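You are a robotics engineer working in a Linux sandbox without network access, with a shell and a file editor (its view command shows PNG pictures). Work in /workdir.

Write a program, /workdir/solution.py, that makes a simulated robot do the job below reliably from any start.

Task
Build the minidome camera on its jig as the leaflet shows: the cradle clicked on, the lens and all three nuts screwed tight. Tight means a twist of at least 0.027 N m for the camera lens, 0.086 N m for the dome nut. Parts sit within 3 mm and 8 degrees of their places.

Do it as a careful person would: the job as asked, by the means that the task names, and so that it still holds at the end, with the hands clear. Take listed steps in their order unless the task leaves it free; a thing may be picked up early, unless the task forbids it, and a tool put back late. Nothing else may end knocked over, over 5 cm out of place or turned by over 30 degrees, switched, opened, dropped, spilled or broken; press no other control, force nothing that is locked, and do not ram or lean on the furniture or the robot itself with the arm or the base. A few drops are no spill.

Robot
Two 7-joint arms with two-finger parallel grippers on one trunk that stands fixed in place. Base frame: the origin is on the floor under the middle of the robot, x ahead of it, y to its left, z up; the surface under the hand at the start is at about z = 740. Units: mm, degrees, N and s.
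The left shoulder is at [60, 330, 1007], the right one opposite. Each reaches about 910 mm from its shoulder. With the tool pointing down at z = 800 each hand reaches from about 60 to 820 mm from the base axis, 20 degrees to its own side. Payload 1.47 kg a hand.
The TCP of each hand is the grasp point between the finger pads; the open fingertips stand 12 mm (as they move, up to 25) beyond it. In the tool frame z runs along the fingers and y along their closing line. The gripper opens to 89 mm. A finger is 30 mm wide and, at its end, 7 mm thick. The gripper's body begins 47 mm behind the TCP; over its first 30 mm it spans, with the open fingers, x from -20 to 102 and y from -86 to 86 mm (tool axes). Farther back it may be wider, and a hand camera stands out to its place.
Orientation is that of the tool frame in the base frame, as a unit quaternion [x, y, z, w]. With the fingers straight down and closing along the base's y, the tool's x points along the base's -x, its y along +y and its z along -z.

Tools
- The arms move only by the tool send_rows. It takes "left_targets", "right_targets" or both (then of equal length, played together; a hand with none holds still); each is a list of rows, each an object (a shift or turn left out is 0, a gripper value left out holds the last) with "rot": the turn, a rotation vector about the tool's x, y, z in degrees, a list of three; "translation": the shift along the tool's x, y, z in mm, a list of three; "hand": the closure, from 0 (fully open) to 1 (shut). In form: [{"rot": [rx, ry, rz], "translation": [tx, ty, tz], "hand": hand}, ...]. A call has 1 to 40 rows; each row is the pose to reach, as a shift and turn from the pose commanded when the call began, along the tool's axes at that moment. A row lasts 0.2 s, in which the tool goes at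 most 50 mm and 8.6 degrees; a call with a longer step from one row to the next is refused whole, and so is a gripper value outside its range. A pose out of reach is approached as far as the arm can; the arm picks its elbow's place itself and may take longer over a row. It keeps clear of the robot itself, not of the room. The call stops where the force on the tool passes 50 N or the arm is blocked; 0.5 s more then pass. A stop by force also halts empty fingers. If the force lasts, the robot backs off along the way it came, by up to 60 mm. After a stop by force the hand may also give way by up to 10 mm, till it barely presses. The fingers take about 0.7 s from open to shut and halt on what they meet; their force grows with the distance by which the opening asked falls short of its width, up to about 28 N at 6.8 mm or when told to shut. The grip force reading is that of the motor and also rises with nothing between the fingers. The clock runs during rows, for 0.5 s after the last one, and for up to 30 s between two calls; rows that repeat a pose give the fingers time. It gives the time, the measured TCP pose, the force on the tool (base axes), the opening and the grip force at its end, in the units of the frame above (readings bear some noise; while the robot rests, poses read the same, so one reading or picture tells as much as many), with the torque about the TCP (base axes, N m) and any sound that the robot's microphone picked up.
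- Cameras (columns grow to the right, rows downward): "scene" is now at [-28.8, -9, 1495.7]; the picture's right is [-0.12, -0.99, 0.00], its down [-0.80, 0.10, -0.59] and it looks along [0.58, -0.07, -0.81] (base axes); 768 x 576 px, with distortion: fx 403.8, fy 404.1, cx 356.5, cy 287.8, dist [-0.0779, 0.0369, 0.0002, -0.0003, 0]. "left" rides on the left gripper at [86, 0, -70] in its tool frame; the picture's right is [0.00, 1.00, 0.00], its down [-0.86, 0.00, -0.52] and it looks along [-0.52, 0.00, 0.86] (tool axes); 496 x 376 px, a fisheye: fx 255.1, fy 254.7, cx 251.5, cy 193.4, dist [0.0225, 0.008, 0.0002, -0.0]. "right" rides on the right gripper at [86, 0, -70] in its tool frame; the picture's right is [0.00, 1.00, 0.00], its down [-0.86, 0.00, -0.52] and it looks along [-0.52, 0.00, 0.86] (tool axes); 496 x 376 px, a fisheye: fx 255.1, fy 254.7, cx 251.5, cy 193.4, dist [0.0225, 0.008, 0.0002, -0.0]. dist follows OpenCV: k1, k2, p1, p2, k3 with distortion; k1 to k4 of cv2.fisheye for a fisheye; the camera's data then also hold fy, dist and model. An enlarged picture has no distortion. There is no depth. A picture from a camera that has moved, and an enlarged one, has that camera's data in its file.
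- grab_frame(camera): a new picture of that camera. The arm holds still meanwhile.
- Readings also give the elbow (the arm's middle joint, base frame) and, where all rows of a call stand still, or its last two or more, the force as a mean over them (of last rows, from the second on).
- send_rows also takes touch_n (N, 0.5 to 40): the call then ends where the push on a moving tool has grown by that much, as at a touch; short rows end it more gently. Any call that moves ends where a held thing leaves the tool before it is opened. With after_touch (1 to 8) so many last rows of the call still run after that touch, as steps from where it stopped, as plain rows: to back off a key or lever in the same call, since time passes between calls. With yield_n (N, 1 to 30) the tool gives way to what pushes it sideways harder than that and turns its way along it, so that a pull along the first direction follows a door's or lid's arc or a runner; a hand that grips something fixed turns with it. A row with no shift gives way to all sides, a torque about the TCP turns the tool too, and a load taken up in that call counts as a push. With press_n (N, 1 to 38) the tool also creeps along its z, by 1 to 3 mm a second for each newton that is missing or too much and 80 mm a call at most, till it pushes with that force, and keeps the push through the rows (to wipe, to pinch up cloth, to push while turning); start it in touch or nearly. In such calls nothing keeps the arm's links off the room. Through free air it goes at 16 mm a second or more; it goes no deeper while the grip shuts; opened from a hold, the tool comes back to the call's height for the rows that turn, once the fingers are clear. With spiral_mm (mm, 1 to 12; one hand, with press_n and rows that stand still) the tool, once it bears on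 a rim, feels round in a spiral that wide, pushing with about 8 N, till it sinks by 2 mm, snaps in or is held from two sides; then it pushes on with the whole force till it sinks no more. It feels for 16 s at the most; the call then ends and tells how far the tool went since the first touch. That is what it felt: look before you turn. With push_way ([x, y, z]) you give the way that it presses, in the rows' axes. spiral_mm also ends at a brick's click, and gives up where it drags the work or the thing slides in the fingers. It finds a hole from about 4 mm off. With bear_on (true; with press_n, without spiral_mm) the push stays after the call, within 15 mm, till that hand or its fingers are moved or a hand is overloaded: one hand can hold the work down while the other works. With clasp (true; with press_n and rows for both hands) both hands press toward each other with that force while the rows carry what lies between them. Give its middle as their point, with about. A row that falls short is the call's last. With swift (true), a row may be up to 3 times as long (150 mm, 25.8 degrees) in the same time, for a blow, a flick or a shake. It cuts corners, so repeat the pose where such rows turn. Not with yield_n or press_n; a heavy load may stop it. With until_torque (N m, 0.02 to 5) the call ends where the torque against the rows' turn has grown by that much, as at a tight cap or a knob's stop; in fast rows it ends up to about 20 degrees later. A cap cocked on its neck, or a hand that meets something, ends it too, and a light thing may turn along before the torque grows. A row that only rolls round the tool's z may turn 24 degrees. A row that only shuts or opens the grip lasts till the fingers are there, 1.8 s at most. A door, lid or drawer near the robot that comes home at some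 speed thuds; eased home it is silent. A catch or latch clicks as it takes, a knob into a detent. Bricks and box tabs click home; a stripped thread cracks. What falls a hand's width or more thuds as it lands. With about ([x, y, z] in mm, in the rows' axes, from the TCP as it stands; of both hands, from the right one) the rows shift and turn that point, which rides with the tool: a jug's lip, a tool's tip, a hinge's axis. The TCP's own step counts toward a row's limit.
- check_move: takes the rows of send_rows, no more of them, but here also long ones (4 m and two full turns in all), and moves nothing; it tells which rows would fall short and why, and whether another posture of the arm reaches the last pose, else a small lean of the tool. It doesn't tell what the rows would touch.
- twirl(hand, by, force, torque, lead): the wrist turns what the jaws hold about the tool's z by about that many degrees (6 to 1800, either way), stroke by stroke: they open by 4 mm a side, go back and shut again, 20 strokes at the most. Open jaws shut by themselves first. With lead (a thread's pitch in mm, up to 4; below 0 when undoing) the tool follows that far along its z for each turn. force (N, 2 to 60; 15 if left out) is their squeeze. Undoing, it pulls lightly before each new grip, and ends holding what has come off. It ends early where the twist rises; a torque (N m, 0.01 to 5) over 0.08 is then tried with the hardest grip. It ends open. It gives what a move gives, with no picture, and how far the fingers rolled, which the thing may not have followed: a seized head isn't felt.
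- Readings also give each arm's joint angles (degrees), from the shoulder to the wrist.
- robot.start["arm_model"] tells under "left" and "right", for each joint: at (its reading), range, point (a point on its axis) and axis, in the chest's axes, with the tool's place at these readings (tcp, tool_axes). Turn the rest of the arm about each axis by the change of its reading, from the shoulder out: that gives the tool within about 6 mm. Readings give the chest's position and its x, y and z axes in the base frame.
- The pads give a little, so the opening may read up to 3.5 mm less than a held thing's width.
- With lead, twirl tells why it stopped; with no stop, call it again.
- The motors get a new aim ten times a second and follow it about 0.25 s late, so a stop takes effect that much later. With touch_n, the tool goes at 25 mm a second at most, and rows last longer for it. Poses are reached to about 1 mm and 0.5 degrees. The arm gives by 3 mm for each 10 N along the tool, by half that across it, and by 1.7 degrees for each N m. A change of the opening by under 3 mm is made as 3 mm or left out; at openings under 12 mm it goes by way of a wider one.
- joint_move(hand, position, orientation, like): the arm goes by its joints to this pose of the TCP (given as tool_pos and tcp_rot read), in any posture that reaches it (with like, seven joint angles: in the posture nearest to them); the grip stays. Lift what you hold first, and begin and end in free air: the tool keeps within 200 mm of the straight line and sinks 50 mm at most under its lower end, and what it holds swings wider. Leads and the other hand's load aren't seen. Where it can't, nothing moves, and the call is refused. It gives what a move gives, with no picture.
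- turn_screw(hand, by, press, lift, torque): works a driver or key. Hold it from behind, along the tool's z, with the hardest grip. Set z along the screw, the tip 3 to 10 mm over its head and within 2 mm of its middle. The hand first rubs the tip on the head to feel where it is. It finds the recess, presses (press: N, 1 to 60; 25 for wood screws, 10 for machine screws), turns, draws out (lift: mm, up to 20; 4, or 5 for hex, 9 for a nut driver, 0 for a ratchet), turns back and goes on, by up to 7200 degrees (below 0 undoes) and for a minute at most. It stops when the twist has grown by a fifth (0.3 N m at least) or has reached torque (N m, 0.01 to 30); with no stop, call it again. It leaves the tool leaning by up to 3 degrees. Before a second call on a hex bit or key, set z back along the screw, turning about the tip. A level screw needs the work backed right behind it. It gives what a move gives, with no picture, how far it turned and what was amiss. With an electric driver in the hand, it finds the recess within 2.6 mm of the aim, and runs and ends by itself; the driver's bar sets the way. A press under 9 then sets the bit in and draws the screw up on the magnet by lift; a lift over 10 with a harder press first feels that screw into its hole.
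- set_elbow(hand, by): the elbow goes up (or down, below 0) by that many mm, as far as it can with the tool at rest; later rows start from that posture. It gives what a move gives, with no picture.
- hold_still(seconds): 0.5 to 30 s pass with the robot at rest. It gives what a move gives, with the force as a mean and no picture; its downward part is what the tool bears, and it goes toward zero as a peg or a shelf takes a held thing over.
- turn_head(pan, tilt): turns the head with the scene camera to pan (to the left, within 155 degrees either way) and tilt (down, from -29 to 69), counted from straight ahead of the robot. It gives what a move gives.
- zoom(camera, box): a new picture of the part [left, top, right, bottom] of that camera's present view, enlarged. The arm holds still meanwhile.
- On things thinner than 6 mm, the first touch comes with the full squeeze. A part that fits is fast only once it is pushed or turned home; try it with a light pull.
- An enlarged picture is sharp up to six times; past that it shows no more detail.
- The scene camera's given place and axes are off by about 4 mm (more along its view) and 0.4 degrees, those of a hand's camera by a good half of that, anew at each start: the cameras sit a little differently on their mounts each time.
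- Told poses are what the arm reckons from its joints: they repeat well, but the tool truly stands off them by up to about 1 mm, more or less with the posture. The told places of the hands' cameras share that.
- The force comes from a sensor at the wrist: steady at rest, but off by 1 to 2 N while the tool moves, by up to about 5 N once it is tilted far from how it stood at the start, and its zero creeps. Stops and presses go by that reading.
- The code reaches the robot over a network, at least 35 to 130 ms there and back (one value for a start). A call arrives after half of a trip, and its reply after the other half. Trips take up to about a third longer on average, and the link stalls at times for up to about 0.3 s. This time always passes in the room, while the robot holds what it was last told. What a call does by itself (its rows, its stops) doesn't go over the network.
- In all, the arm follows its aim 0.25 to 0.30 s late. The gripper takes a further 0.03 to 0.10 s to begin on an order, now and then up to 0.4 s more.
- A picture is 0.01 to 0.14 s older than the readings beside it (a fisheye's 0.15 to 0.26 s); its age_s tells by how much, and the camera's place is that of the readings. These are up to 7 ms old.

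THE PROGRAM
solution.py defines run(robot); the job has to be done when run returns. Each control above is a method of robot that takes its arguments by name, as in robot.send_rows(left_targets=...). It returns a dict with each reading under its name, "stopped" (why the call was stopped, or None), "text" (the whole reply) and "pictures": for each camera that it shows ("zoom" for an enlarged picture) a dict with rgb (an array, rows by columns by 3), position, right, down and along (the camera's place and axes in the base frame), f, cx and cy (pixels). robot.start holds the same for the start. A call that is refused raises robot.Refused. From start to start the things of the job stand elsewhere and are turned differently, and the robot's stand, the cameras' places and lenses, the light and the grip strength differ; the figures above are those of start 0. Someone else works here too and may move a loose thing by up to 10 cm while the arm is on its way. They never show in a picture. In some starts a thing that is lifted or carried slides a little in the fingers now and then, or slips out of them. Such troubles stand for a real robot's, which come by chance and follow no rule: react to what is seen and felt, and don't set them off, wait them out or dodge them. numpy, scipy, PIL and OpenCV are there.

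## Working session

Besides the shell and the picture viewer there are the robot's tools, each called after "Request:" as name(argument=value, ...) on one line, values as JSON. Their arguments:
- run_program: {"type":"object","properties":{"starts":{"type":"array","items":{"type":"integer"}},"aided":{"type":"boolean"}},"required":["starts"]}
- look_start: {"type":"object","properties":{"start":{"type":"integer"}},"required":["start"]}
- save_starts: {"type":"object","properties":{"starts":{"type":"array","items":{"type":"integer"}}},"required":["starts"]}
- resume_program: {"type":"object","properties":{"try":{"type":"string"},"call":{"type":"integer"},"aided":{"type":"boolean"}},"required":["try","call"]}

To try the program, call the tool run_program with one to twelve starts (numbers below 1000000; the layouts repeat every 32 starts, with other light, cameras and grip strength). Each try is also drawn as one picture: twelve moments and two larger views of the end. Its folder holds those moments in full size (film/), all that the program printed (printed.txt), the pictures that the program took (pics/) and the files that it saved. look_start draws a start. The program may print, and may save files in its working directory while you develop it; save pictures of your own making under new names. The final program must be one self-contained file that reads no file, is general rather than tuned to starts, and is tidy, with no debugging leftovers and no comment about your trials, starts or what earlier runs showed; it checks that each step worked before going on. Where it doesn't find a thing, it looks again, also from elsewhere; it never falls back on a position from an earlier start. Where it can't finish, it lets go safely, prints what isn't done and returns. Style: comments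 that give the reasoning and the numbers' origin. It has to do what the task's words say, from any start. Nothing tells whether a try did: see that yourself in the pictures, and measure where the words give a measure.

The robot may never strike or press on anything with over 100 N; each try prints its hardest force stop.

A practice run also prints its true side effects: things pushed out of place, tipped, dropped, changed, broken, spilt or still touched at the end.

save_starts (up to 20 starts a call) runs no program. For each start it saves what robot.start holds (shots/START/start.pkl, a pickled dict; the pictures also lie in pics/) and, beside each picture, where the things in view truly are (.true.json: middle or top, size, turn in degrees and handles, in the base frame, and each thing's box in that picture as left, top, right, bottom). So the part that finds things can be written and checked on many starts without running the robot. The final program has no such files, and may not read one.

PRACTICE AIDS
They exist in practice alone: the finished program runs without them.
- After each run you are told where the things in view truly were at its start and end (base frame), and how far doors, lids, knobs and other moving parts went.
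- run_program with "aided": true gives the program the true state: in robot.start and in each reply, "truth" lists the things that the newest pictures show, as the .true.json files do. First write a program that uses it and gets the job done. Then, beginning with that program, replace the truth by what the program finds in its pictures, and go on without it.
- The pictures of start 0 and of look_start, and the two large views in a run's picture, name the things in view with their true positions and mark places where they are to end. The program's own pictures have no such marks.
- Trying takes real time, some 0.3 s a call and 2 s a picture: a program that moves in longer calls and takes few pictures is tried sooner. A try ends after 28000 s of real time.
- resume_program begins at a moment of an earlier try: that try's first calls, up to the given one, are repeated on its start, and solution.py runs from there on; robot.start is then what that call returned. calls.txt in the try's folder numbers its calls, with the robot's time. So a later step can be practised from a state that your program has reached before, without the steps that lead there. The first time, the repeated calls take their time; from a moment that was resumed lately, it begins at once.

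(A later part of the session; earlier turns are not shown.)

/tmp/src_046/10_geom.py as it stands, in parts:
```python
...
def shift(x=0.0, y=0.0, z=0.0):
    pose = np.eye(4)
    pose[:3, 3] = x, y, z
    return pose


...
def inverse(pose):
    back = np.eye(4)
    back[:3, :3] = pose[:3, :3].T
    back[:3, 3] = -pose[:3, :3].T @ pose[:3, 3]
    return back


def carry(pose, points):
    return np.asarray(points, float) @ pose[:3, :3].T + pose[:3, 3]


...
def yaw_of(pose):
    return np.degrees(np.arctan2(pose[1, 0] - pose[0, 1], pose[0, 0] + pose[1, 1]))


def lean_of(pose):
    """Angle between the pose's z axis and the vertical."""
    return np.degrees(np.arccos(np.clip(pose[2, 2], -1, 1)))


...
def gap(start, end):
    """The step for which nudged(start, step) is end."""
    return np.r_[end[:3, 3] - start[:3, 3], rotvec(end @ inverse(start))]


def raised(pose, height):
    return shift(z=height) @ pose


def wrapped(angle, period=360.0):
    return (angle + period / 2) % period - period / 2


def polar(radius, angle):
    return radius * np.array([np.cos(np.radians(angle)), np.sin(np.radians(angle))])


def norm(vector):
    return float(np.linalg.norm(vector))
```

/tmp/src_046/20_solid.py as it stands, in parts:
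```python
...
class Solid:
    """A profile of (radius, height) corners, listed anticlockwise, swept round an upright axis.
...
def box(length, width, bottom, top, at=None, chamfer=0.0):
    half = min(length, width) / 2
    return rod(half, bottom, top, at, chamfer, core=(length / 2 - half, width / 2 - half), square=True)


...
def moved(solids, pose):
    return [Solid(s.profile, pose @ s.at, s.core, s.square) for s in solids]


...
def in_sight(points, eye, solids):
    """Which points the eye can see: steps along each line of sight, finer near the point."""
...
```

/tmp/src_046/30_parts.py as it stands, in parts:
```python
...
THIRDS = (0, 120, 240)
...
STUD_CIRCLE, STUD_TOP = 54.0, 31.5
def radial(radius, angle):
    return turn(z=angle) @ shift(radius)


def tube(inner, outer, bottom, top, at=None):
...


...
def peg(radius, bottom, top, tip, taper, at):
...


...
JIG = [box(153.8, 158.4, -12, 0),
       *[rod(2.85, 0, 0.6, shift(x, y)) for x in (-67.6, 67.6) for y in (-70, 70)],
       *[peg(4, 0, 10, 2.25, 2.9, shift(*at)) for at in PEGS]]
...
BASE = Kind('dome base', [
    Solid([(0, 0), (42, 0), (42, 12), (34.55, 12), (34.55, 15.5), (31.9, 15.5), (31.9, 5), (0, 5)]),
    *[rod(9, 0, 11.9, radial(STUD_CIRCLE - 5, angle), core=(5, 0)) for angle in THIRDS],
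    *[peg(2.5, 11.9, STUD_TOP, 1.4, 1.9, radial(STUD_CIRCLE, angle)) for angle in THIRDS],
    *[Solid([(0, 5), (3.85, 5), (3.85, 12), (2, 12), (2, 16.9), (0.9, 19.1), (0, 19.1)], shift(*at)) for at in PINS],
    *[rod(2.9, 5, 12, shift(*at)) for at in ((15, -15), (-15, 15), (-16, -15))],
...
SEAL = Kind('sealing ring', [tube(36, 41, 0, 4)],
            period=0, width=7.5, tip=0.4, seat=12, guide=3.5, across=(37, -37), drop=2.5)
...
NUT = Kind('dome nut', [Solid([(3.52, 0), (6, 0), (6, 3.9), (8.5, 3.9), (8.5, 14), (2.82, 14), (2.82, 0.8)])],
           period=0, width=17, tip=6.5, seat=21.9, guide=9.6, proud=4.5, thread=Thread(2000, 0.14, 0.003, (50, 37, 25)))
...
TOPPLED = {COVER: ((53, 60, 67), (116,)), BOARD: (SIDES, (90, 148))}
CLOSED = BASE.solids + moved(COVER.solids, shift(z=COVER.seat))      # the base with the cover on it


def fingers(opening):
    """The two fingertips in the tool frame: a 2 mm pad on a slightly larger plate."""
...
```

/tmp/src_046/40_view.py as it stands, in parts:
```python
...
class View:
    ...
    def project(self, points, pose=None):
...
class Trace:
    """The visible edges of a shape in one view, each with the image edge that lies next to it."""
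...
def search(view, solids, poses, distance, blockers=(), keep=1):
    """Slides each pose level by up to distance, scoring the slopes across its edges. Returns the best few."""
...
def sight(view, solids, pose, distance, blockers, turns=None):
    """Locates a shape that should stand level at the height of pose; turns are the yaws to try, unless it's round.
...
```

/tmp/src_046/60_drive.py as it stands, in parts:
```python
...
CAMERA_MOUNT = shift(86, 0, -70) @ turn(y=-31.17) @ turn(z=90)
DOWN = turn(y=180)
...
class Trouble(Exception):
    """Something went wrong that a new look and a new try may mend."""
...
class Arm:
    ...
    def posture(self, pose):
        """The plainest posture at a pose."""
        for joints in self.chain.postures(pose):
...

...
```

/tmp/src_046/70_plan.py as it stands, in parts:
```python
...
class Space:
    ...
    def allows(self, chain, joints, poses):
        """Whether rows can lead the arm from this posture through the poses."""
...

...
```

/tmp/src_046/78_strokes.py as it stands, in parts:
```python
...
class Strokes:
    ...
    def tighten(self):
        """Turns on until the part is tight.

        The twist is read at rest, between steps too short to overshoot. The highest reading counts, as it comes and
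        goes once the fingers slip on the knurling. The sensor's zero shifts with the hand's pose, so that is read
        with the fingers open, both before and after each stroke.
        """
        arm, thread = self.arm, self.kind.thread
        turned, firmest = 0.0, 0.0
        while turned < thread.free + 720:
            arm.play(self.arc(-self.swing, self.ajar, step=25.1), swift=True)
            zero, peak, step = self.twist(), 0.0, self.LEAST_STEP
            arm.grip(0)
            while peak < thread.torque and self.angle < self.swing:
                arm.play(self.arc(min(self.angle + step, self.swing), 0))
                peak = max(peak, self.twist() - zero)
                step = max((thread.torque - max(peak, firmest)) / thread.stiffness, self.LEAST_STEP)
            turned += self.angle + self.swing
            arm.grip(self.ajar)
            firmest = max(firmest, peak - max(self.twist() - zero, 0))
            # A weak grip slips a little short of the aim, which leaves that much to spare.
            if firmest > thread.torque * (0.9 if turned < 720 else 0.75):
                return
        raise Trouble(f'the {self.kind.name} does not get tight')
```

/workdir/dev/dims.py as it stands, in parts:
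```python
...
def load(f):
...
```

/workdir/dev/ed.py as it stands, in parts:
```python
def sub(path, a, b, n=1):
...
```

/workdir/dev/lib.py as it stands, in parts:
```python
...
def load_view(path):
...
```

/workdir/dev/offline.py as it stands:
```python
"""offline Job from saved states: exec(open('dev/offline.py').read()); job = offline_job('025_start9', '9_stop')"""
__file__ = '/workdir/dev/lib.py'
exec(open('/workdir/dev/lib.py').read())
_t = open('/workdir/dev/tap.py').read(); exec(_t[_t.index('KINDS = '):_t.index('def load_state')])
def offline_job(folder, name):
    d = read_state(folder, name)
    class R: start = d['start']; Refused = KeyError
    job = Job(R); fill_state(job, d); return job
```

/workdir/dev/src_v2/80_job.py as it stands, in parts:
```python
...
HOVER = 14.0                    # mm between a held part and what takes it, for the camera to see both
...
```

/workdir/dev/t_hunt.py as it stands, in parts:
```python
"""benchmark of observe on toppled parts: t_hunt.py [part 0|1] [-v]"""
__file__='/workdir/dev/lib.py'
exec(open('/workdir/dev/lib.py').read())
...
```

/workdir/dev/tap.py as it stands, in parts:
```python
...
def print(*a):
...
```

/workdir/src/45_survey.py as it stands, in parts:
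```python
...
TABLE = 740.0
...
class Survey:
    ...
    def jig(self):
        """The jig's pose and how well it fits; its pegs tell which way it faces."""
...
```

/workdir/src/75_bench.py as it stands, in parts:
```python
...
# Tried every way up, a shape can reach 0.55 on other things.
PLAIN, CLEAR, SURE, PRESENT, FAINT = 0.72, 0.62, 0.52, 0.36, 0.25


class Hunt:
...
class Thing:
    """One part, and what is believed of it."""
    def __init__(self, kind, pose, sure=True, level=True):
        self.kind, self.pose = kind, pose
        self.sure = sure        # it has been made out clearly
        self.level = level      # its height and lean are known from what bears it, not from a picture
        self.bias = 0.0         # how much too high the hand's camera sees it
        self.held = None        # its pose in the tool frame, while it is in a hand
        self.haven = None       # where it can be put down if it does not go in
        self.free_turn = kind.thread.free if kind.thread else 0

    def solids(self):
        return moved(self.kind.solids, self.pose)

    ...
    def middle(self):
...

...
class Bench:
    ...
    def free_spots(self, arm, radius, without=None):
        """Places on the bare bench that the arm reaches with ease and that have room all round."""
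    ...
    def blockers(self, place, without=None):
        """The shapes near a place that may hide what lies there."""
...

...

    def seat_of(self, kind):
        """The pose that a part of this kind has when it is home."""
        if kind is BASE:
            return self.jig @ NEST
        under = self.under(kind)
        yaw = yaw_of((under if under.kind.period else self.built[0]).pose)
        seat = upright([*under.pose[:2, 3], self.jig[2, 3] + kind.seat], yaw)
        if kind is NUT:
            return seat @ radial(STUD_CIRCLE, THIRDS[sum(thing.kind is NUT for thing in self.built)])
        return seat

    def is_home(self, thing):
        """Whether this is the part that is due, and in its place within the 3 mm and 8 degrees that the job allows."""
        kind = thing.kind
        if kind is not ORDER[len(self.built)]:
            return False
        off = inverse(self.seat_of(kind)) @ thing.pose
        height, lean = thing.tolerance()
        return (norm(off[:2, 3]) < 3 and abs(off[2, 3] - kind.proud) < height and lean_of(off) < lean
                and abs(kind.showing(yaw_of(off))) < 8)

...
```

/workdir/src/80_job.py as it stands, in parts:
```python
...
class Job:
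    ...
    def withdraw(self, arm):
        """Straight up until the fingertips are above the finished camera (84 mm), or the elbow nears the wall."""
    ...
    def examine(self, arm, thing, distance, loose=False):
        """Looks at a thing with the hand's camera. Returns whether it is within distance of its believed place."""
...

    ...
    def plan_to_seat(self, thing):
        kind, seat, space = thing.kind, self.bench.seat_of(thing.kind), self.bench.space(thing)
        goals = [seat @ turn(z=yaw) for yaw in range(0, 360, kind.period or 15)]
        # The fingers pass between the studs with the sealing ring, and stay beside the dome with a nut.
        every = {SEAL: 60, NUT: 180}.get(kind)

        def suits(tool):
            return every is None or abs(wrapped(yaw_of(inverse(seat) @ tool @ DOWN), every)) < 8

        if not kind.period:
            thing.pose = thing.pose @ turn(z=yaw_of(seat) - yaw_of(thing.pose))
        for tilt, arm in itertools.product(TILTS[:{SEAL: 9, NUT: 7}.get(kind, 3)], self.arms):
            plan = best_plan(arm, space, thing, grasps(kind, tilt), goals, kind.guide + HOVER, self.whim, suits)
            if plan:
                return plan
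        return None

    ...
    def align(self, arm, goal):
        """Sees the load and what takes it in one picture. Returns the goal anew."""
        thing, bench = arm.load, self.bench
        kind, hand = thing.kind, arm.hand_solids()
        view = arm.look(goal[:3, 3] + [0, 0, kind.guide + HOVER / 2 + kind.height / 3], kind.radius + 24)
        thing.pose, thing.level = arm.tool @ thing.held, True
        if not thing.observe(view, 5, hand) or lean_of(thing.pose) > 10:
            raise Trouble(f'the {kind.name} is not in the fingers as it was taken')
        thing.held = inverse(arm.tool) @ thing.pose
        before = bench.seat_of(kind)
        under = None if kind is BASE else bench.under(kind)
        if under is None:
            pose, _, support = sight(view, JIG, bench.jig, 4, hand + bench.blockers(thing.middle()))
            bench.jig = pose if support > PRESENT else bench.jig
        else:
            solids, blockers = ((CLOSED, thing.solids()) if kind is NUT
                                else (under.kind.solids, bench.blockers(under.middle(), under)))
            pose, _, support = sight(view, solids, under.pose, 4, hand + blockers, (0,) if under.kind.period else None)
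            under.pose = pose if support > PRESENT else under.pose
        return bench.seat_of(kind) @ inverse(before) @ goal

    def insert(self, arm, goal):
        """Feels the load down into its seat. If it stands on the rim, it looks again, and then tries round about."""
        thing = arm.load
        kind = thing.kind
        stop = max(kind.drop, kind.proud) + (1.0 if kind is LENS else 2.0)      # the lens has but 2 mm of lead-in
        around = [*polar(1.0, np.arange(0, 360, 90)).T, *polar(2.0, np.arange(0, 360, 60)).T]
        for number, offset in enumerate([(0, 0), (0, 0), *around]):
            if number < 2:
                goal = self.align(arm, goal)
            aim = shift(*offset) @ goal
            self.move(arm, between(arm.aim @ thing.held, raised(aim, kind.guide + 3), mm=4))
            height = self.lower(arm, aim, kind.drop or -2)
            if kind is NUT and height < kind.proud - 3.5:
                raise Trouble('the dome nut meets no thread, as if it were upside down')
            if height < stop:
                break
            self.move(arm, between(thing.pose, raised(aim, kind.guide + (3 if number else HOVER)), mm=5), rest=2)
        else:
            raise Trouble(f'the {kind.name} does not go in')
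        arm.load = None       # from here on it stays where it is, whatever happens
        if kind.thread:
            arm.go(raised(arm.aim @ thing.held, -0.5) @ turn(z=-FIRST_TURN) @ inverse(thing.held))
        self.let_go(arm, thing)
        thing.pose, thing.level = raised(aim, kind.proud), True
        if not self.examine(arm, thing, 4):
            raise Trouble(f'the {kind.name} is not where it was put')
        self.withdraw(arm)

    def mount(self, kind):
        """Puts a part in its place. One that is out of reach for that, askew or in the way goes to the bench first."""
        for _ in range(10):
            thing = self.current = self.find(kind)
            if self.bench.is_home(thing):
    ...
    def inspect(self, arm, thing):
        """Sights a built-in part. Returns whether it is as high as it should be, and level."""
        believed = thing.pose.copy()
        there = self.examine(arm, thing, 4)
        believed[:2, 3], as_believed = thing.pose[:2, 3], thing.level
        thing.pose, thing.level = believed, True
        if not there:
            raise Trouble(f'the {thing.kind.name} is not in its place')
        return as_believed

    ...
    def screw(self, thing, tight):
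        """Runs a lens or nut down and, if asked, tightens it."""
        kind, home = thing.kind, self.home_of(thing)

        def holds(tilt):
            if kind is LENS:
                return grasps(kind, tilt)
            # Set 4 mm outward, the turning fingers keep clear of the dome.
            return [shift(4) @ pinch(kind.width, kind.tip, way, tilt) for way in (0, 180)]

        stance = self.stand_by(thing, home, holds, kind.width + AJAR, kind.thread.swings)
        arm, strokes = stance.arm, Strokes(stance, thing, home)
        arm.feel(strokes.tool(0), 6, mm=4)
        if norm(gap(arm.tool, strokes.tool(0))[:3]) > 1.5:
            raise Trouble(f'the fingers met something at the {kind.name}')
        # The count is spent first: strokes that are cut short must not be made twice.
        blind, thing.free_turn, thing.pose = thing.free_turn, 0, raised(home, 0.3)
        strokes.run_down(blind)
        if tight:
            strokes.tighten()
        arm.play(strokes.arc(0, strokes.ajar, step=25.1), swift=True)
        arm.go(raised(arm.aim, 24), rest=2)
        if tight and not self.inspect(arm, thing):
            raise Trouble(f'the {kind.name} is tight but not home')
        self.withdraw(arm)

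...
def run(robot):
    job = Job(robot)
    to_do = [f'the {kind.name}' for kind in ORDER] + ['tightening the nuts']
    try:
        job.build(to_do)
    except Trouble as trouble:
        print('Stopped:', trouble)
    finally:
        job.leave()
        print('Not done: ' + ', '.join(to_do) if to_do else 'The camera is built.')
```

```bash
cd /workdir && cat > /tmp/t_dome3.py <<'EOF'
__file__='/workdir/dev/lib.py'
exec(open('/workdir/dev/lib.py').read())
import sys, re
DOME=Solid([(0,11),(30,11),*(polar(30,np.arange(0,90,15)).T+[0,26.1]),(0,56.1)])
LUG=[peg(2.5,11.9,STUD_TOP,1.4,1.9,shift(54)), tube(2.93,9,16,21.9,shift(54)), box(9,16,16,21.9,shift(45))]
num=lambda f:int(re.search(r'/v(\d+)_',f).group(1))
fs=sorted(glob.glob('runs/047_start15/v*_closed.pkl'),key=num)+sorted(glob.glob('runs/042_start47/v*_closed.pkl'),key=num)
part=int(sys.argv[1]); fs=fs[part::2]
for f in fs:
    v,d,bl=load_view(f)
    run=f.split('/')[1]
    first=pickle.load(open(sorted(glob.glob('runs/%s/v*_closed.pkl'%run),key=num)[0],'rb'))['before']
    studs=[first@radial(54,a) for a in THIRDS]
    k=np.argmin([norm(v.project(s[:3,3]+[0,0,30])[0]-v.size/2) for s in studs]); stud=radial(54,THIRDS[k])
    line=f[5:].replace('_closed.pkl','')+' stud %d'%k
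    for name in ('dome',):
        res=[]; t0=time.time()
        for off in ((0,0),(2,0),(-2,0),(0,2),(0,-2)):
            p=shift(*off)@first
            b=bl+moved([DOME],p@shift(z=16))
            pose,found,sup=sight(v,CLOSED,p,6,b,(0,))
            res.append([*((pose@stud)[:2,3]-studs[k][:2,3]),sup,len(Trace(v,CLOSED,found,b).points)])
        line+=' | '+' '.join('(%4.1f %4.1f %.2f)'%tuple(r[:3]) for r in res)+' n %d %.1fs'%(res[0][3],(time.time()-t0)/5)
    print(line,flush=True)
EOF
(OMP_NUM_THREADS=1 timeout 400 python3 /tmp/t_dome3.py 0 > /tmp/o0.txt & OMP_NUM_THREADS=1 timeout 400 python3 /tmp/t_dome3.py 1 > /tmp/o1.txt; wait); sort -V /tmp/o0.txt /tmp/o1.txt | cut -c1-175
```

```text
042_start47/v489 stud 0 | ( 1.4  1.1 0.67) ( 1.4  1.1 0.66) ( 1.4  1.1 0.70) ( 1.4  1.1 0.69) ( 1.4  1.2 0.71) n 166 1.9s
042_start47/v530 stud 1 | (-0.3  1.4 0.60) (-0.4  1.4 0.59) (-0.3  1.4 0.60) (-0.4  1.4 0.60) (-0.7  1.2 0.49) n 165 1.9s
042_start47/v768 stud 1 | ( 0.5 -0.5 0.50) ( 0.6 -0.5 0.50) ( 0.7 -0.6 0.49) ( 0.7 -0.6 0.49) ( 0.7  0.1 0.50) n 671 1.3s
042_start47/v773 stud 1 | ( 0.7 -0.3 0.46) ( 0.7 -0.3 0.46) ( 1.0 -0.6 0.43) ( 0.8 -0.4 0.48) ( 0.7 -0.3 0.45) n 689 1.1s
042_start47/v842 stud 1 | (-0.3  1.5 0.40) (-0.3  1.6 0.37) (-0.3  1.5 0.42) (-0.4  1.5 0.32) (-0.4  1.5 0.43) n 165 1.9s
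042_start47/v846 stud 1 | (-2.5  4.5 0.34) (-0.9  2.4 0.38) (-0.3  1.4 0.39) (-0.3  1.4 0.37) (-0.3  1.4 0.40) n 218 1.9s
042_start47/v914 stud 1 | ( 1.3  0.4 0.55) ( 1.3  0.4 0.56) ( 0.9 -0.0 0.51) ( 1.0 -0.5 0.44) ( 1.3  0.4 0.56) n 694 1.1s
042_start47/v918 stud 1 | ( 1.0 -0.3 0.49) ( 0.9 -0.7 0.44) ( 1.0 -0.3 0.50) ( 1.0 -0.3 0.50) ( 1.4  0.2 0.54) n 694 0.9s
042_start47/v986 stud 1 | (-0.2  1.9 0.38) (-0.2  2.0 0.40) (-0.2  1.9 0.42) (-0.3  1.9 0.31) (-0.2  1.9 0.44) n 166 1.9s
042_start47/v991 stud 1 | (-0.1  1.9 0.45) (-0.1  1.8 0.39) (-0.1  1.8 0.51) (-0.1  1.6 0.39) (-0.1  1.6 0.49) n 178 1.9s
042_start47/v1055 stud 1 | (-1.6  3.9 0.37) (-1.6  3.9 0.38) (-2.1  3.9 0.43) (-1.9  4.4 0.31) (-1.5  3.6 0.38) n 226 1.9s
042_start47/v1059 stud 1 | (-1.4  3.2 0.39) (-0.3  1.0 0.40) (-0.2  1.1 0.39) (-0.2  1.2 0.38) (-0.1  1.0 0.46) n 214 1.9s
042_start47/v1130 stud 1 | ( 0.8 -0.5 0.46) ( 1.1 -0.1 0.53) ( 1.3 -0.2 0.40) ( 0.9 -0.5 0.46) ( 1.1 -0.1 0.52) n 603 1.2s
042_start47/v1135 stud 1 | ( 1.2 -0.1 0.55) ( 1.2 -0.1 0.54) ( 1.0 -0.5 0.45) ( 0.9 -0.5 0.46) ( 1.2 -0.1 0.54) n 618 1.0s
042_start47/v1199 stud 1 | ( 0.9  0.2 0.49) ( 0.8  0.2 0.51) ( 0.9  0.1 0.45) ( 0.9  0.1 0.46) ( 0.8  0.2 0.51) n 626 1.0s
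042_start47/v1204 stud 1 | ( 1.0 -0.1 0.43) ( 1.0 -0.1 0.43) ( 1.4  0.1 0.41) ( 1.0 -0.1 0.43) ( 0.8  0.1 0.52) n 615 1.0s
042_start47/v1270 stud 1 | ( 0.7 -0.1 0.54) ( 0.7 -0.1 0.54) ( 1.2 -1.0 0.42) ( 0.7 -0.1 0.54) ( 0.7 -0.1 0.54) n 619 1.2s
042_start47/v1274 stud 1 | ( 0.6 -0.1 0.55) ( 0.6 -0.1 0.55) ( 1.1 -1.0 0.42) ( 0.6 -0.1 0.55) ( 0.6 -0.1 0.55) n 607 1.0s
047_start15/v302 stud 0 | (-0.6  1.0 0.62) (-0.7  1.0 0.63) (-0.6  1.0 0.62) (-0.6  1.0 0.62) (-0.6  1.0 0.62) n 670 1.1s
047_start15/v307 stud 0 | (-1.0  1.2 0.57) (-1.4  1.1 0.42) (-1.0  1.2 0.56) (-1.0  1.2 0.56) (-1.0  1.8 0.64) n 695 1.1s
047_start15/v327 stud 1 | (-2.4  0.9 0.81) (-2.4  0.9 0.81) (-2.4  0.9 0.81) (-2.4  0.9 0.82) (-2.4  0.9 0.81) n 145 1.7s
047_start15/v346 stud 2 | ( 1.2 -2.3 0.66) ( 1.1 -2.3 0.63) ( 1.2 -2.3 0.66) ( 0.9 -1.3 0.53) ( 1.2 -2.3 0.67) n 153 1.9s
047_start15/v351 stud 2 | ( 1.2 -2.5 0.63) ( 1.2 -2.5 0.62) ( 1.2 -2.5 0.63) ( 0.9 -1.4 0.56) ( 1.2 -2.6 0.66) n 140 1.8s
047_start15/v464 stud 2 | ( 1.0 -0.3 0.58) ( 1.0 -0.3 0.58) ( 1.5 -0.7 0.67) ( 1.5 -0.7 0.67) ( 1.0 -0.3 0.57) n 696 1.4s
047_start15/v469 stud 2 | ( 1.0 -0.1 0.60) ( 1.0 -0.1 0.60) ( 1.0 -0.1 0.60) ( 1.0 -0.1 0.60) ( 1.0 -0.1 0.60) n 694 1.1s
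047_start15/v562 stud 2 | ( 0.6 -2.3 0.58) ( 0.8 -2.5 0.62) ( 0.8 -2.6 0.64) ( 1.1 -1.9 0.46) ( 0.8 -2.6 0.67) n 153 1.9s
047_start15/v567 stud 2 | ( 1.2 -2.4 0.62) ( 1.2 -2.4 0.59) ( 1.2 -2.4 0.60) ( 1.0 -1.4 0.48) ( 1.0 -2.1 0.51) n 147 1.8s
047_start15/v750 stud 2 | ( 1.0 -2.2 0.67) ( 1.0 -2.2 0.64) ( 1.0 -2.2 0.66) ( 1.0 -2.2 0.64) ( 1.0 -2.2 0.70) n 139 1.9s
047_start15/v755 stud 2 | ( 1.1 -2.3 0.68) ( 1.1 -2.3 0.62) ( 1.1 -2.3 0.65) ( 0.9 -1.4 0.59) ( 1.1 -2.3 0.63) n 141 1.8s
047_start15/v829 stud 2 | ( 1.0 -0.6 0.61) ( 1.0 -0.6 0.61) ( 1.0 -0.6 0.60) ( 1.0 -0.6 0.61) ( 1.0 -0.6 0.60) n 679 1.2s
047_start15/v834 stud 2 | ( 1.3 -0.7 0.67) ( 0.8 -0.5 0.61) ( 0.8 -0.5 0.60) ( 1.3 -0.7 0.67) ( 0.8 -0.5 0.60) n 683 1.1s
047_start15/v957 stud 2 | ( 1.1 -2.6 0.65) ( 1.1 -2.6 0.65) ( 1.1 -2.6 0.64) ( 0.8 -1.7 0.43) ( 1.1 -2.6 0.64) n 147 1.8s
047_start15/v962 stud 2 | ( 1.1 -2.4 0.57) ( 1.1 -2.4 0.63) ( 1.1 -2.4 0.64) ( 0.9 -1.4 0.57) ( 1.1 -2.4 0.66) n 163 1.9s
047_start15/v1070 stud 2 | ( 1.0 -0.2 0.55) ( 1.0 -0.2 0.56) ( 1.6 -0.6 0.65) ( 1.6 -0.6 0.65) ( 1.0 -0.2 0.55) n 654 1.3s
047_start15/v1075 stud 2 | ( 1.1 -0.2 0.57) ( 1.1 -0.2 0.57) ( 1.1 -0.3 0.56) ( 1.7 -0.5 0.66) ( 1.1 -0.2 0.57) n 650 1.4s
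047_start15/v1209 stud 2 | ( 1.0 -2.5 0.60) ( 1.0 -2.5 0.59) ( 1.0 -2.5 0.59) ( 1.3 -1.5 0.39) ( 1.0 -2.5 0.63) n 146 1.9s
047_start15/v1214 stud 2 | ( 1.1 -2.3 0.61) ( 1.2 -2.3 0.61) ( 1.2 -2.4 0.62) ( 1.5 -1.4 0.40) ( 1.2 -2.4 0.64) n 153 1.8s
```

```bash
cd /workdir && cat > /tmp/e3.py <<'EOF'
exec(open('dev/ed.py').read())
sub('src/30_parts.py', '''      # the base with the cover on it
''', '''      # the base with the cover on it
# The dome on it, a half ball on a drum. It mirrors edges of all sorts, so what lies behind it counts as hidden.
DOME = [Solid([(0, 27), (30, 27), *polar(30, np.arange(0, 90, 15)).T + (0, 42.1), (0, 72.1)])]
''')
sub('src/75_bench.py', '''PLAIN, CLEAR, SURE, PRESENT, FAINT = 0.72, 0.62, 0.52, 0.36, 0.25
''', '''PLAIN, CLEAR, SURE, PRESENT, FAINT = 0.72, 0.62, 0.52, 0.36, 0.25
STRAY = 6.0       # mm; each arm, in each posture, sees things up to half that far from where they are
''')
sub('src/75_bench.py', '''    def seat_of(self, kind):''', '''    def receiver(self, thing):
        """The shape that takes a part: its solids, its pose, what may hide it, and the turns to try in sighting it."""
        if thing.kind is BASE:
            return JIG, self.jig, self.blockers(thing.middle()), None
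        under = self.under(thing.kind)
        if thing.kind is NUT:
            return CLOSED, under.pose, thing.solids() + moved(DOME, under.pose), (0,)
        return under.kind.solids, under.pose, self.blockers(under.middle(), under), (0,) if under.kind.period else None

    def seat_of(self, kind):''')
sub('src/75_bench.py', '''        """Whether this is the part that is due, and in its place within the 3 mm and 8 degrees that the job allows."""
''', '''        """Whether this is the part that is due, and has gone in; a few mm beside its seat, it would lie higher."""
''')
sub('src/75_bench.py', '''norm(off[:2, 3]) < 3 and''', '''norm(off[:2, 3]) < 4.5 and''')
sub('src/80_job.py', '''        # The fingers pass between the studs with the sealing ring, and stay beside the dome with a nut.
        every = {SEAL: 60, NUT: 180}.get(kind)

        def suits(tool):
            return every is None or abs(wrapped(yaw_of(inverse(seat) @ tool @ DOWN), every)) < 8
''', '''
        def suits(tool):
            yaw = yaw_of(inverse(seat) @ tool @ DOWN)
            if kind is NUT:       # the fingers stay beside the dome, and the camera has to see the stud past it
                eye = carry(raised(tool, kind.guide + HOVER), CAMERA_MOUNT[:3, 3])
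                dome = moved(DOME, self.bench.under(kind).pose)
                return abs(wrapped(yaw, 180)) < 8 and in_sight(seat[None, :3, 3], eye, dome)[0]
            return kind is not SEAL or abs(wrapped(yaw, 60)) < 8      # with the ring they pass between the studs
''')
sub('src/80_job.py', '''        """Sees the load and what takes it in one picture. Returns the goal anew."""
        thing, bench = arm.load, self.bench
''', '''        """Sees the load and what takes it in one picture. Returns how far off its believed place the arm finds that.

        The farther off, the better the fit has to be. What the arm finds holds only for this arm and posture.
        """
        thing = arm.load
''')
s = open('src/80_job.py').read()
a = s.index("        before = bench.seat_of(kind)\n"); b = s.index("    def insert(self")
s = s[:a] + '''        solids, believed, blockers, turns = self.bench.receiver(thing)
        pose, _, support = sight(view, solids, believed, STRAY, hand + blockers, turns)
        error = pose @ inverse(believed)
        return error if support > PRESENT + 0.03 * norm(gap(goal, error @ goal)[:2]) else np.eye(4)

''' + s[b:]
open('src/80_job.py', 'w').write(s)
sub('src/80_job.py', '''                goal = self.align(arm, goal)
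            aim = shift(*offset) @ goal
''', '''                error = self.align(arm, goal)
            aim = shift(*offset) @ error @ goal
''')
sub('src/80_job.py', '''            raise Trouble(f'the {kind.name} is not where it was put')
        self.withdraw(arm)
''', '''            raise Trouble(f'the {kind.name} is not where it was put')
        if kind is BASE:      # the jig has now been seen from closer by; all later parts are reckoned from the base
            self.bench.jig = error @ self.bench.jig
        else:
            thing.pose = inverse(error) @ thing.pose
        self.withdraw(arm)
''')
sub('src/80_job.py', '''        there = self.examine(arm, thing, 4)
''', '''        there = self.examine(arm, thing, STRAY)
''')
EOF
python3 /tmp/e3.py; awk 'length > 120 {print FILENAME": "FNR": "length}' src/*; sed -n '/def align/,/def mount/p' src/80_job.py; grep -n "def gap" -A6 src/10_geom.py; grep -n "def carry" -A4 src/10_geom.py
```

```text
    def align(self, arm, goal):
        """Sees the load and what takes it in one picture. Returns how far off its believed place the arm finds that.

        The farther off, the better the fit has to be. What the arm finds holds only for this arm and posture.
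        """
        thing = arm.load
        kind, hand = thing.kind, arm.hand_solids()
        view = arm.look(goal[:3, 3] + [0, 0, kind.guide + HOVER / 2 + kind.height / 3], kind.radius + 24)
        thing.pose, thing.level = arm.tool @ thing.held, True
        if not thing.observe(view, 5, hand) or lean_of(thing.pose) > 10:
            raise Trouble(f'the {kind.name} is not in the fingers as it was taken')
        thing.held = inverse(arm.tool) @ thing.pose
        solids, believed, blockers, turns = self.bench.receiver(thing)
        pose, _, support = sight(view, solids, believed, STRAY, hand + blockers, turns)
        error = pose @ inverse(believed)
        return error if support > PRESENT + 0.03 * norm(gap(goal, error @ goal)[:2]) else np.eye(4)

    def insert(self, arm, goal):
        """Feels the load down into its seat. If it stands on the rim, it looks again, and then tries round about."""
        thing = arm.load
        kind = thing.kind
        stop = max(kind.drop, kind.proud) + (1.0 if kind is LENS else 2.0)      # the lens has but 2 mm of lead-in
        around = [*polar(1.0, np.arange(0, 360, 90)).T, *polar(2.0, np.arange(0, 360, 60)).T]
        for number, offset in enumerate([(0, 0), (0, 0), *around]):
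            if number < 2:
                error = self.align(arm, goal)
            aim = shift(*offset) @ error @ goal
            self.move(arm, between(arm.aim @ thing.held, raised(aim, kind.guide + 3), mm=4))
            height = self.lower(arm, aim, kind.drop or -2)
            if kind is NUT and height < kind.proud - 3.5:
                raise Trouble('the dome nut meets no thread, as if it were upside down')
            if height < stop:
                break
            self.move(arm, between(thing.pose, raised(aim, kind.guide + (3 if number else HOVER)), mm=5), rest=2)
        else:
            raise Trouble(f'the {kind.name} does not go in')
        arm.load = None       # from here on it stays where it is, whatever happens
        if kind.thread:
            arm.go(raised(arm.aim @ thing.held, -0.5) @ turn(z=-FIRST_TURN) @ inverse(thing.held))
        self.let_go(arm, thing)
        thing.pose, thing.level = raised(aim, kind.proud), True
        if not self.examine(arm, thing, 4):
            raise Trouble(f'the {kind.name} is not where it was put')
        if kind is BASE:      # the jig has now been seen from closer by; all later parts are reckoned from the base
            self.bench.jig = error @ self.bench.jig
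        else:
            thing.pose = inverse(error) @ thing.pose
        self.withdraw(arm)

    def mount(self, kind):
67:def gap(start, end):
68-    """The step for which nudged(start, step) is end."""
69-    return np.r_[end[:3, 3] - start[:3, 3], rotvec(end @ inverse(start))]
70-
71-
72-def raised(pose, height):
73-    return shift(z=height) @ pose
39:def carry(pose, points):
40-    return np.asarray(points, float) @ pose[:3, :3].T + pose[:3, 3]
41-
42-
43-def rotvec(pose):
```

```bash
cd /workdir && ls runs/038_start14/state* runs/047_start13/state* | tr '\n' ' '; cat > /tmp/t_nutplan.py <<'EOF'
exec(open('dev/offline.py').read())
for folder in ('038_start14','047_start13','047_start15'):
    job=offline_job(folder,'9_nut'); b=job.bench
    print(folder,b.jig[:3,3])
    nuts=[t for t in b.loose if t.kind is NUT]
    for k in range(3):
        line=' stud %d'%k
        spots=b.free_spots(job.right,NUT.radius)[:4]
        for whim in (0,90,-90):
          job.whim=whim
          for place in [t.pose[:2,3] for t in nuts]+spots[:2]:
            t=Thing(NUT,shift(*place,TABLE)); keep=b.loose; b.loose=[o for o in keep if norm(o.pose[:2,3]-place)>5]+[t]
            p=job.plan_to_seat(t); b.loose=keep
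            line+=' %s'%('--' if p is None else '%s%.0f/%.0f'%(p.arm.side[0],lean_of(p.hold@DOWN),wrapped(yaw_of(inverse(b.seat_of(NUT))@p.goal@p.hold@DOWN)+90)-90))
          line+=' |'
        print(line,flush=True)
        b.built.append(Thing(NUT,b.seat_of(NUT)))
EOF
OMP_NUM_THREADS=1 timeout 500 python3 /tmp/t_nutplan.py
```

```text
runs/038_start14/state_0_base.pkl runs/038_start14/state_10_nut.pkl runs/038_start14/state_11_nut.pkl runs/038_start14/state_1_ring.pkl runs/038_start14/state_2_board.pkl runs/038_start14/state_3_cradle.pkl runs/038_start14/state_4_block.pkl runs/038_start14/state_5_lens.pkl runs/038_start14/state_6_ir.pkl runs/038_start14/state_7_hood.pkl runs/038_start14/state_8_cover.pkl runs/038_start14/state_9_nut.pkl runs/047_start13/state_0_base.pkl runs/047_start13/state_10_nut.pkl runs/047_start13/state_11_nut.pkl runs/047_start13/state_1_ring.pkl runs/047_start13/state_2_board.pkl runs/047_start13/state_3_cradle.pkl runs/047_start13/state_4_block.pkl runs/047_start13/state_5_lens.pkl runs/047_start13/state_6_ir.pkl runs/047_start13/state_7_hood.pkl runs/047_start13/state_8_cover.pkl runs/047_start13/state_9_nut.pkl 038_start14 [699.53 -88.65 752.  ]
 stud 0 r8/-180 r8/-180 r8/-180 r8/-180 r8/-180 | r8/-180 r8/-180 r8/-180 r8/-180 r8/-180 | r8/-180 r8/-180 r8/-180 r8/-180 r8/-180 |
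 stud 1 r0/0 r0/0 r0/0 r0/-0 r0/-0 | r0/0 r0/0 r0/0 r0/-0 r0/-0 | r0/-180 r0/-180 r0/-180 r0/-180 r0/-180 |
 stud 2 r0/0 r0/0 r0/0 r0/0 r0/0 | r0/-180 r0/-180 r0/-180 r0/-180 r0/-180 | r0/0 r0/0 r0/0 r0/0 r0/0 |
047_start13 [ 650.83 -138.99  752.  ]
 stud 0 -- r0/-180 r0/-180 r0/-180 r0/-180 | -- r0/-180 r0/-180 r0/-180 r0/-180 | -- r0/0 r0/0 r0/0 r0/0 |
 stud 1 r24/-180 r0/0 r0/0 r0/-0 r0/0 | r24/-180 r0/0 r0/0 r0/0 r0/0 | r24/-180 r0/-180 r0/-180 r0/-180 r0/-180 |
 stud 2 -- r0/0 r0/0 r0/0 r0/0 | -- r0/-180 r0/-180 r0/-180 r0/-180 | -- r0/0 r0/0 r0/0 r0/0 |
047_start15 [650.07 -39.38 752.  ]
 stud 0 r0/-180 l24/-180 r0/-180 r0/-180 r0/-180 | r0/-180 l24/-180 r0/-180 r0/-180 r0/-180 | r0/0 l24/-180 r0/0 r0/-0 r0/-0 |
 stud 1 r0/-180 l24/0 r0/-180 r0/-180 r0/-180 | r0/0 l24/0 r0/0 r0/0 r0/0 | r0/-180 l24/0 r0/-180 r0/-180 r0/-180 |
 stud 2 r0/0 -- r0/0 r0/0 r0/0 | r0/-180 -- r0/-180 r0/-180 r0/-180 | r0/0 -- r0/0 r0/0 r0/0 |
```

```bash
cd /workdir && cat > /tmp/e4.py <<'EOF'
exec(open('dev/ed.py').read())
sub('src/78_strokes.py', '''"""Turns on until the part is tight.
''', '''"""Turns on until the part is tight. Returns the twist that it has borne, in N m.
''')
sub('src/78_strokes.py', '''                return
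        raise''', '''                return firmest
        raise''')
sub('src/75_bench.py', '''        self.free_turn = kind.thread.free if kind.thread else 0
''', '''        self.free_turn = kind.thread.free if kind.thread else 0
        self.twist = 0.0        # what it bore when it was last tightened
''')
sub('src/80_job.py', '''            strokes.tighten()
''', '''            thing.twist = strokes.tighten()
''')
sub('src/80_job.py', '''        print('Not done: ' + ', '.join(to_do) if to_do else 'The camera is built.')
''', '''        twists = ', '.join(f'{thing.kind.name} {thing.twist:.3f}' for thing in job.bench.built if thing.kind.thread)
        print('Not done: ' + ', '.join(to_do) if to_do else f'The camera is built. N m: {twists}')
''')
EOF
python3 /tmp/e4.py; python3 dev/build.py dev/tap.py /tmp/tailall.py
```

```text
2329 lines
```

Request:
run_program(starts=[15,13,47,40])

```text
start 15: the program ran to its end; ended at 963 s after 570 calls; force stops 0; side effects: none; picture: runs/048_start15/film.png
truly, at the start (base frame, mm): dome base middle [409.0, -13.0, 756.0], turned -54.0 degrees; blue sealing ring middle [748.0, 151.0, 754.0], turned -90.0 degrees; camera board middle [625.0, 176.0, 746.0], turned -74.0 degrees; sensor block middle [391.0, 184.0, 750.0], turned -137.0 degrees; infrared ring middle [383.0, -158.0, 744.0], turned -162.0 degrees; lens hood middle [713.0, -337.0, 745.0], turned -11.0 degrees; dome cover middle [707.0, -202.0, 768.0], turned -42.0 degrees; sensor cradle middle [498.0, 140.0, 749.0], turned 20.0 degrees; camera lens middle [610.0, -304.0, 749.0], turned -178.0 degrees; dome nut middle [473.0, -206.0, 747.0], turned 77.0 degrees; dome nut middle [549.0, -257.0, 747.0], turned 126.0 degrees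; dome nut middle [797.0, 34.0, 747.0], turned -136.0 degrees
truly, at the end (base frame, mm): dome base middle [650.0, -39.0, 768.0], turned -91.0 degrees; blue sealing ring middle [647.0, -39.0, 766.0], turned -89.0 degrees; camera board middle [648.0, -39.0, 770.0], turned -91.0 degrees; sensor block middle [648.0, -39.0, 788.0], turned 178.0 degrees; infrared ring middle [648.0, -39.0, 797.0], turned 180.0 degrees; lens hood middle [647.0, -39.0, 807.0], turned 18.0 degrees; dome cover middle [643.0, -29.0, 795.0], turned 30.0 degrees; sensor cradle middle [648.0, -39.0, 776.0], turned -1.0 degrees; camera lens middle [648.0, -39.0, 803.0], turned -149.0 degrees; dome nut middle [702.0, -39.0, 781.0], turned -70.0 degrees; dome nut middle [620.0, -85.0, 781.0], turned 109.0 degrees; dome nut middle [621.0, 8.0, 781.0], turned 109.0 degrees
Trouble: stopped in row 7 (right hand): the held thing left the tool
The camera is built. N m: camera lens 0.169, dome nut 0.155, dome nut 0.160, dome nut 0.140
END t 963 real 1891

start 13: the program ran to its end; ended at 1163 s after 688 calls; force stops 0; side effects: none; picture: runs/048_start13/film.png
truly, at the start (base frame, mm): dome base middle [445.0, -121.0, 756.0], turned 163.0 degrees; blue sealing ring middle [748.0, 51.0, 754.0], turned -90.0 degrees; camera board middle [640.0, 147.0, 746.0], turned 22.0 degrees; sensor block middle [657.0, 12.0, 750.0], turned 164.0 degrees; infrared ring middle [600.0, -416.0, 744.0], turned 124.0 degrees; lens hood middle [664.0, -342.0, 745.0], turned -33.0 degrees; dome cover middle [481.0, -488.0, 768.0], turned -21.0 degrees; sensor cradle middle [783.0, 253.0, 749.0], turned -76.0 degrees; camera lens middle [775.0, -180.0, 749.0], turned 104.0 degrees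; dome nut middle [718.0, -280.0, 747.0], turned -1.0 degrees; dome nut middle [770.0, -546.0, 747.0], turned -106.0 degrees; dome nut middle [586.0, -261.0, 747.0], turned 88.0 degrees; yellow network plug middle [661.0, 326.0, 746.0], turned -90.0 degrees; drying sachet carton middle [878.0, -514.0, 757.0], turned -152.0 degrees
truly, at the end (base frame, mm): dome base middle [650.0, -139.0, 768.0], turned -91.0 degrees; blue sealing ring middle [647.0, -139.0, 766.0], turned -118.0 degrees; camera board middle [648.0, -138.0, 770.0], turned -91.0 degrees; sensor block middle [647.0, -138.0, 788.0], turned 88.0 degrees; infrared ring middle [648.0, -138.0, 797.0], turned 151.0 degrees; lens hood middle [647.0, -138.0, 807.0], turned -19.0 degrees; dome cover middle [643.0, -129.0, 795.0], turned 29.0 degrees; sensor cradle middle [648.0, -138.0, 776.0], turned 179.0 degrees; camera lens middle [647.0, -138.0, 803.0], turned 101.0 degrees; dome nut middle [621.0, -185.0, 781.0], turned 8.0 degrees; dome nut middle [702.0, -139.0, 781.0], turned 151.0 degrees; dome nut middle [622.0, -92.0, 781.0], turned -36.0 degrees
Trouble: stopped in row 6 (right hand): the held thing left the tool
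The camera is built. N m: camera lens 0.180, dome nut 0.189, dome nut 0.139, dome nut 0.130
END t 1163 real 2202

start 47: the program ran to its end; ended at 1188 s after 759 calls; force stops 0; side effects: none; picture: runs/048_start47/film.png
truly, at the start (base frame, mm): dome base middle [409.0, -13.0, 756.0], turned -54.0 degrees; blue sealing ring middle [748.0, 151.0, 754.0], turned -90.0 degrees; camera board middle [625.0, 176.0, 746.0], turned -74.0 degrees; sensor block middle [391.0, 184.0, 750.0], turned -137.0 degrees; infrared ring middle [383.0, -158.0, 744.0], turned -162.0 degrees; lens hood middle [713.0, -337.0, 745.0], turned -11.0 degrees; dome cover middle [707.0, -202.0, 768.0], turned -42.0 degrees; sensor cradle middle [498.0, 140.0, 749.0], turned 20.0 degrees; camera lens middle [610.0, -304.0, 749.0], turned -178.0 degrees; dome nut middle [473.0, -206.0, 747.0], turned 77.0 degrees; dome nut middle [549.0, -257.0, 747.0], turned 126.0 degrees; dome nut middle [797.0, 34.0, 747.0], turned -136.0 degrees; yellow network plug middle [661.0, 426.0, 746.0], turned -90.0 degrees
truly, at the end (base frame, mm): dome base middle [650.0, -39.0, 768.0], turned -90.0 degrees; blue sealing ring middle [648.0, -40.0, 766.0], turned -90.0 degrees; camera board middle [648.0, -39.0, 770.0], turned -92.0 degrees; sensor block middle [648.0, -39.0, 788.0], turned 177.0 degrees; infrared ring middle [648.0, -39.0, 797.0], turned -179.0 degrees; lens hood middle [647.0, -39.0, 807.0], turned 18.0 degrees; dome cover middle [643.0, -29.0, 795.0], turned 29.0 degrees; sensor cradle middle [648.0, -39.0, 776.0], turned -2.0 degrees; camera lens middle [648.0, -39.0, 803.0], turned -150.0 degrees; dome nut middle [702.0, -39.0, 781.0], turned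 -75.0 degrees; dome nut middle [622.0, 8.0, 781.0], turned 164.0 degrees; dome nut middle [621.0, -85.0, 781.0], turned 167.0 degrees
The camera is built. N m: camera lens 0.170, dome nut 0.181, dome nut 0.135, dome nut 0.138
END t 1188 real 2505

start 40: the program ran to its end; ended at 1252 s after 730 calls; force stops 0; side effects: none; picture: runs/048_start40/film.png
truly, at the start (base frame, mm): dome base middle [450.0, 68.0, 756.0], turned -60.0 degrees; blue sealing ring middle [748.0, 51.0, 754.0], turned -90.0 degrees; camera board middle [786.0, -145.0, 746.0], turned -24.0 degrees; sensor block middle [773.0, 174.0, 750.0], turned -13.0 degrees; infrared ring middle [612.0, -432.0, 744.0], turned 110.0 degrees; lens hood middle [671.0, -509.0, 745.0], turned 128.0 degrees; dome cover middle [481.0, -96.0, 768.0], turned -105.0 degrees; sensor cradle middle [595.0, 121.0, 749.0], turned 71.0 degrees; camera lens middle [667.0, 42.0, 749.0], turned -22.0 degrees; dome nut middle [769.0, -257.0, 747.0], turned 96.0 degrees; dome nut middle [747.0, -296.0, 747.0], turned -86.0 degrees; dome nut middle [691.0, -351.0, 747.0], turned 100.0 degrees; yellow network plug middle [661.0, 326.0, 746.0], turned -90.0 degrees; green power plug middle [660.0, 391.0, 746.0], turned -90.0 degrees; green power lead middle [579.0, 469.0, 743.0]
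truly, at the end (base frame, mm): dome base middle [650.0, -139.0, 768.0], turned -91.0 degrees; blue sealing ring middle [648.0, -138.0, 766.0], turned -92.0 degrees; camera board middle [648.0, -138.0, 770.0], turned -91.0 degrees; sensor block middle [648.0, -138.0, 788.0], turned -92.0 degrees; infrared ring middle [648.0, -138.0, 797.0], turned 151.0 degrees; lens hood middle [648.0, -138.0, 807.0], turned 130.0 degrees; dome cover middle [658.0, -138.0, 795.0], turned -91.0 degrees; sensor cradle middle [648.0, -138.0, 776.0], turned -1.0 degrees; camera lens middle [648.0, -138.0, 803.0], turned -39.0 degrees; dome nut middle [702.0, -139.0, 781.0], turned -33.0 degrees; dome nut middle [621.0, -185.0, 781.0], turned -138.0 degrees; dome nut middle [622.0, -92.0, 781.0], turned -27.0 degrees
Trouble: stopped in row 3 (right hand): the held thing left the tool
Trouble: the fingers, at 0.0 mm, do not hold the camera board
Trouble: the fingers, at 0.0 mm, do not hold the camera board
Trouble: the camera board is not where it was
The camera is built. N m: camera lens 0.100, dome nut 0.164, dome nut 0.140, dome nut 0.155
END t 1252 real 2440
```

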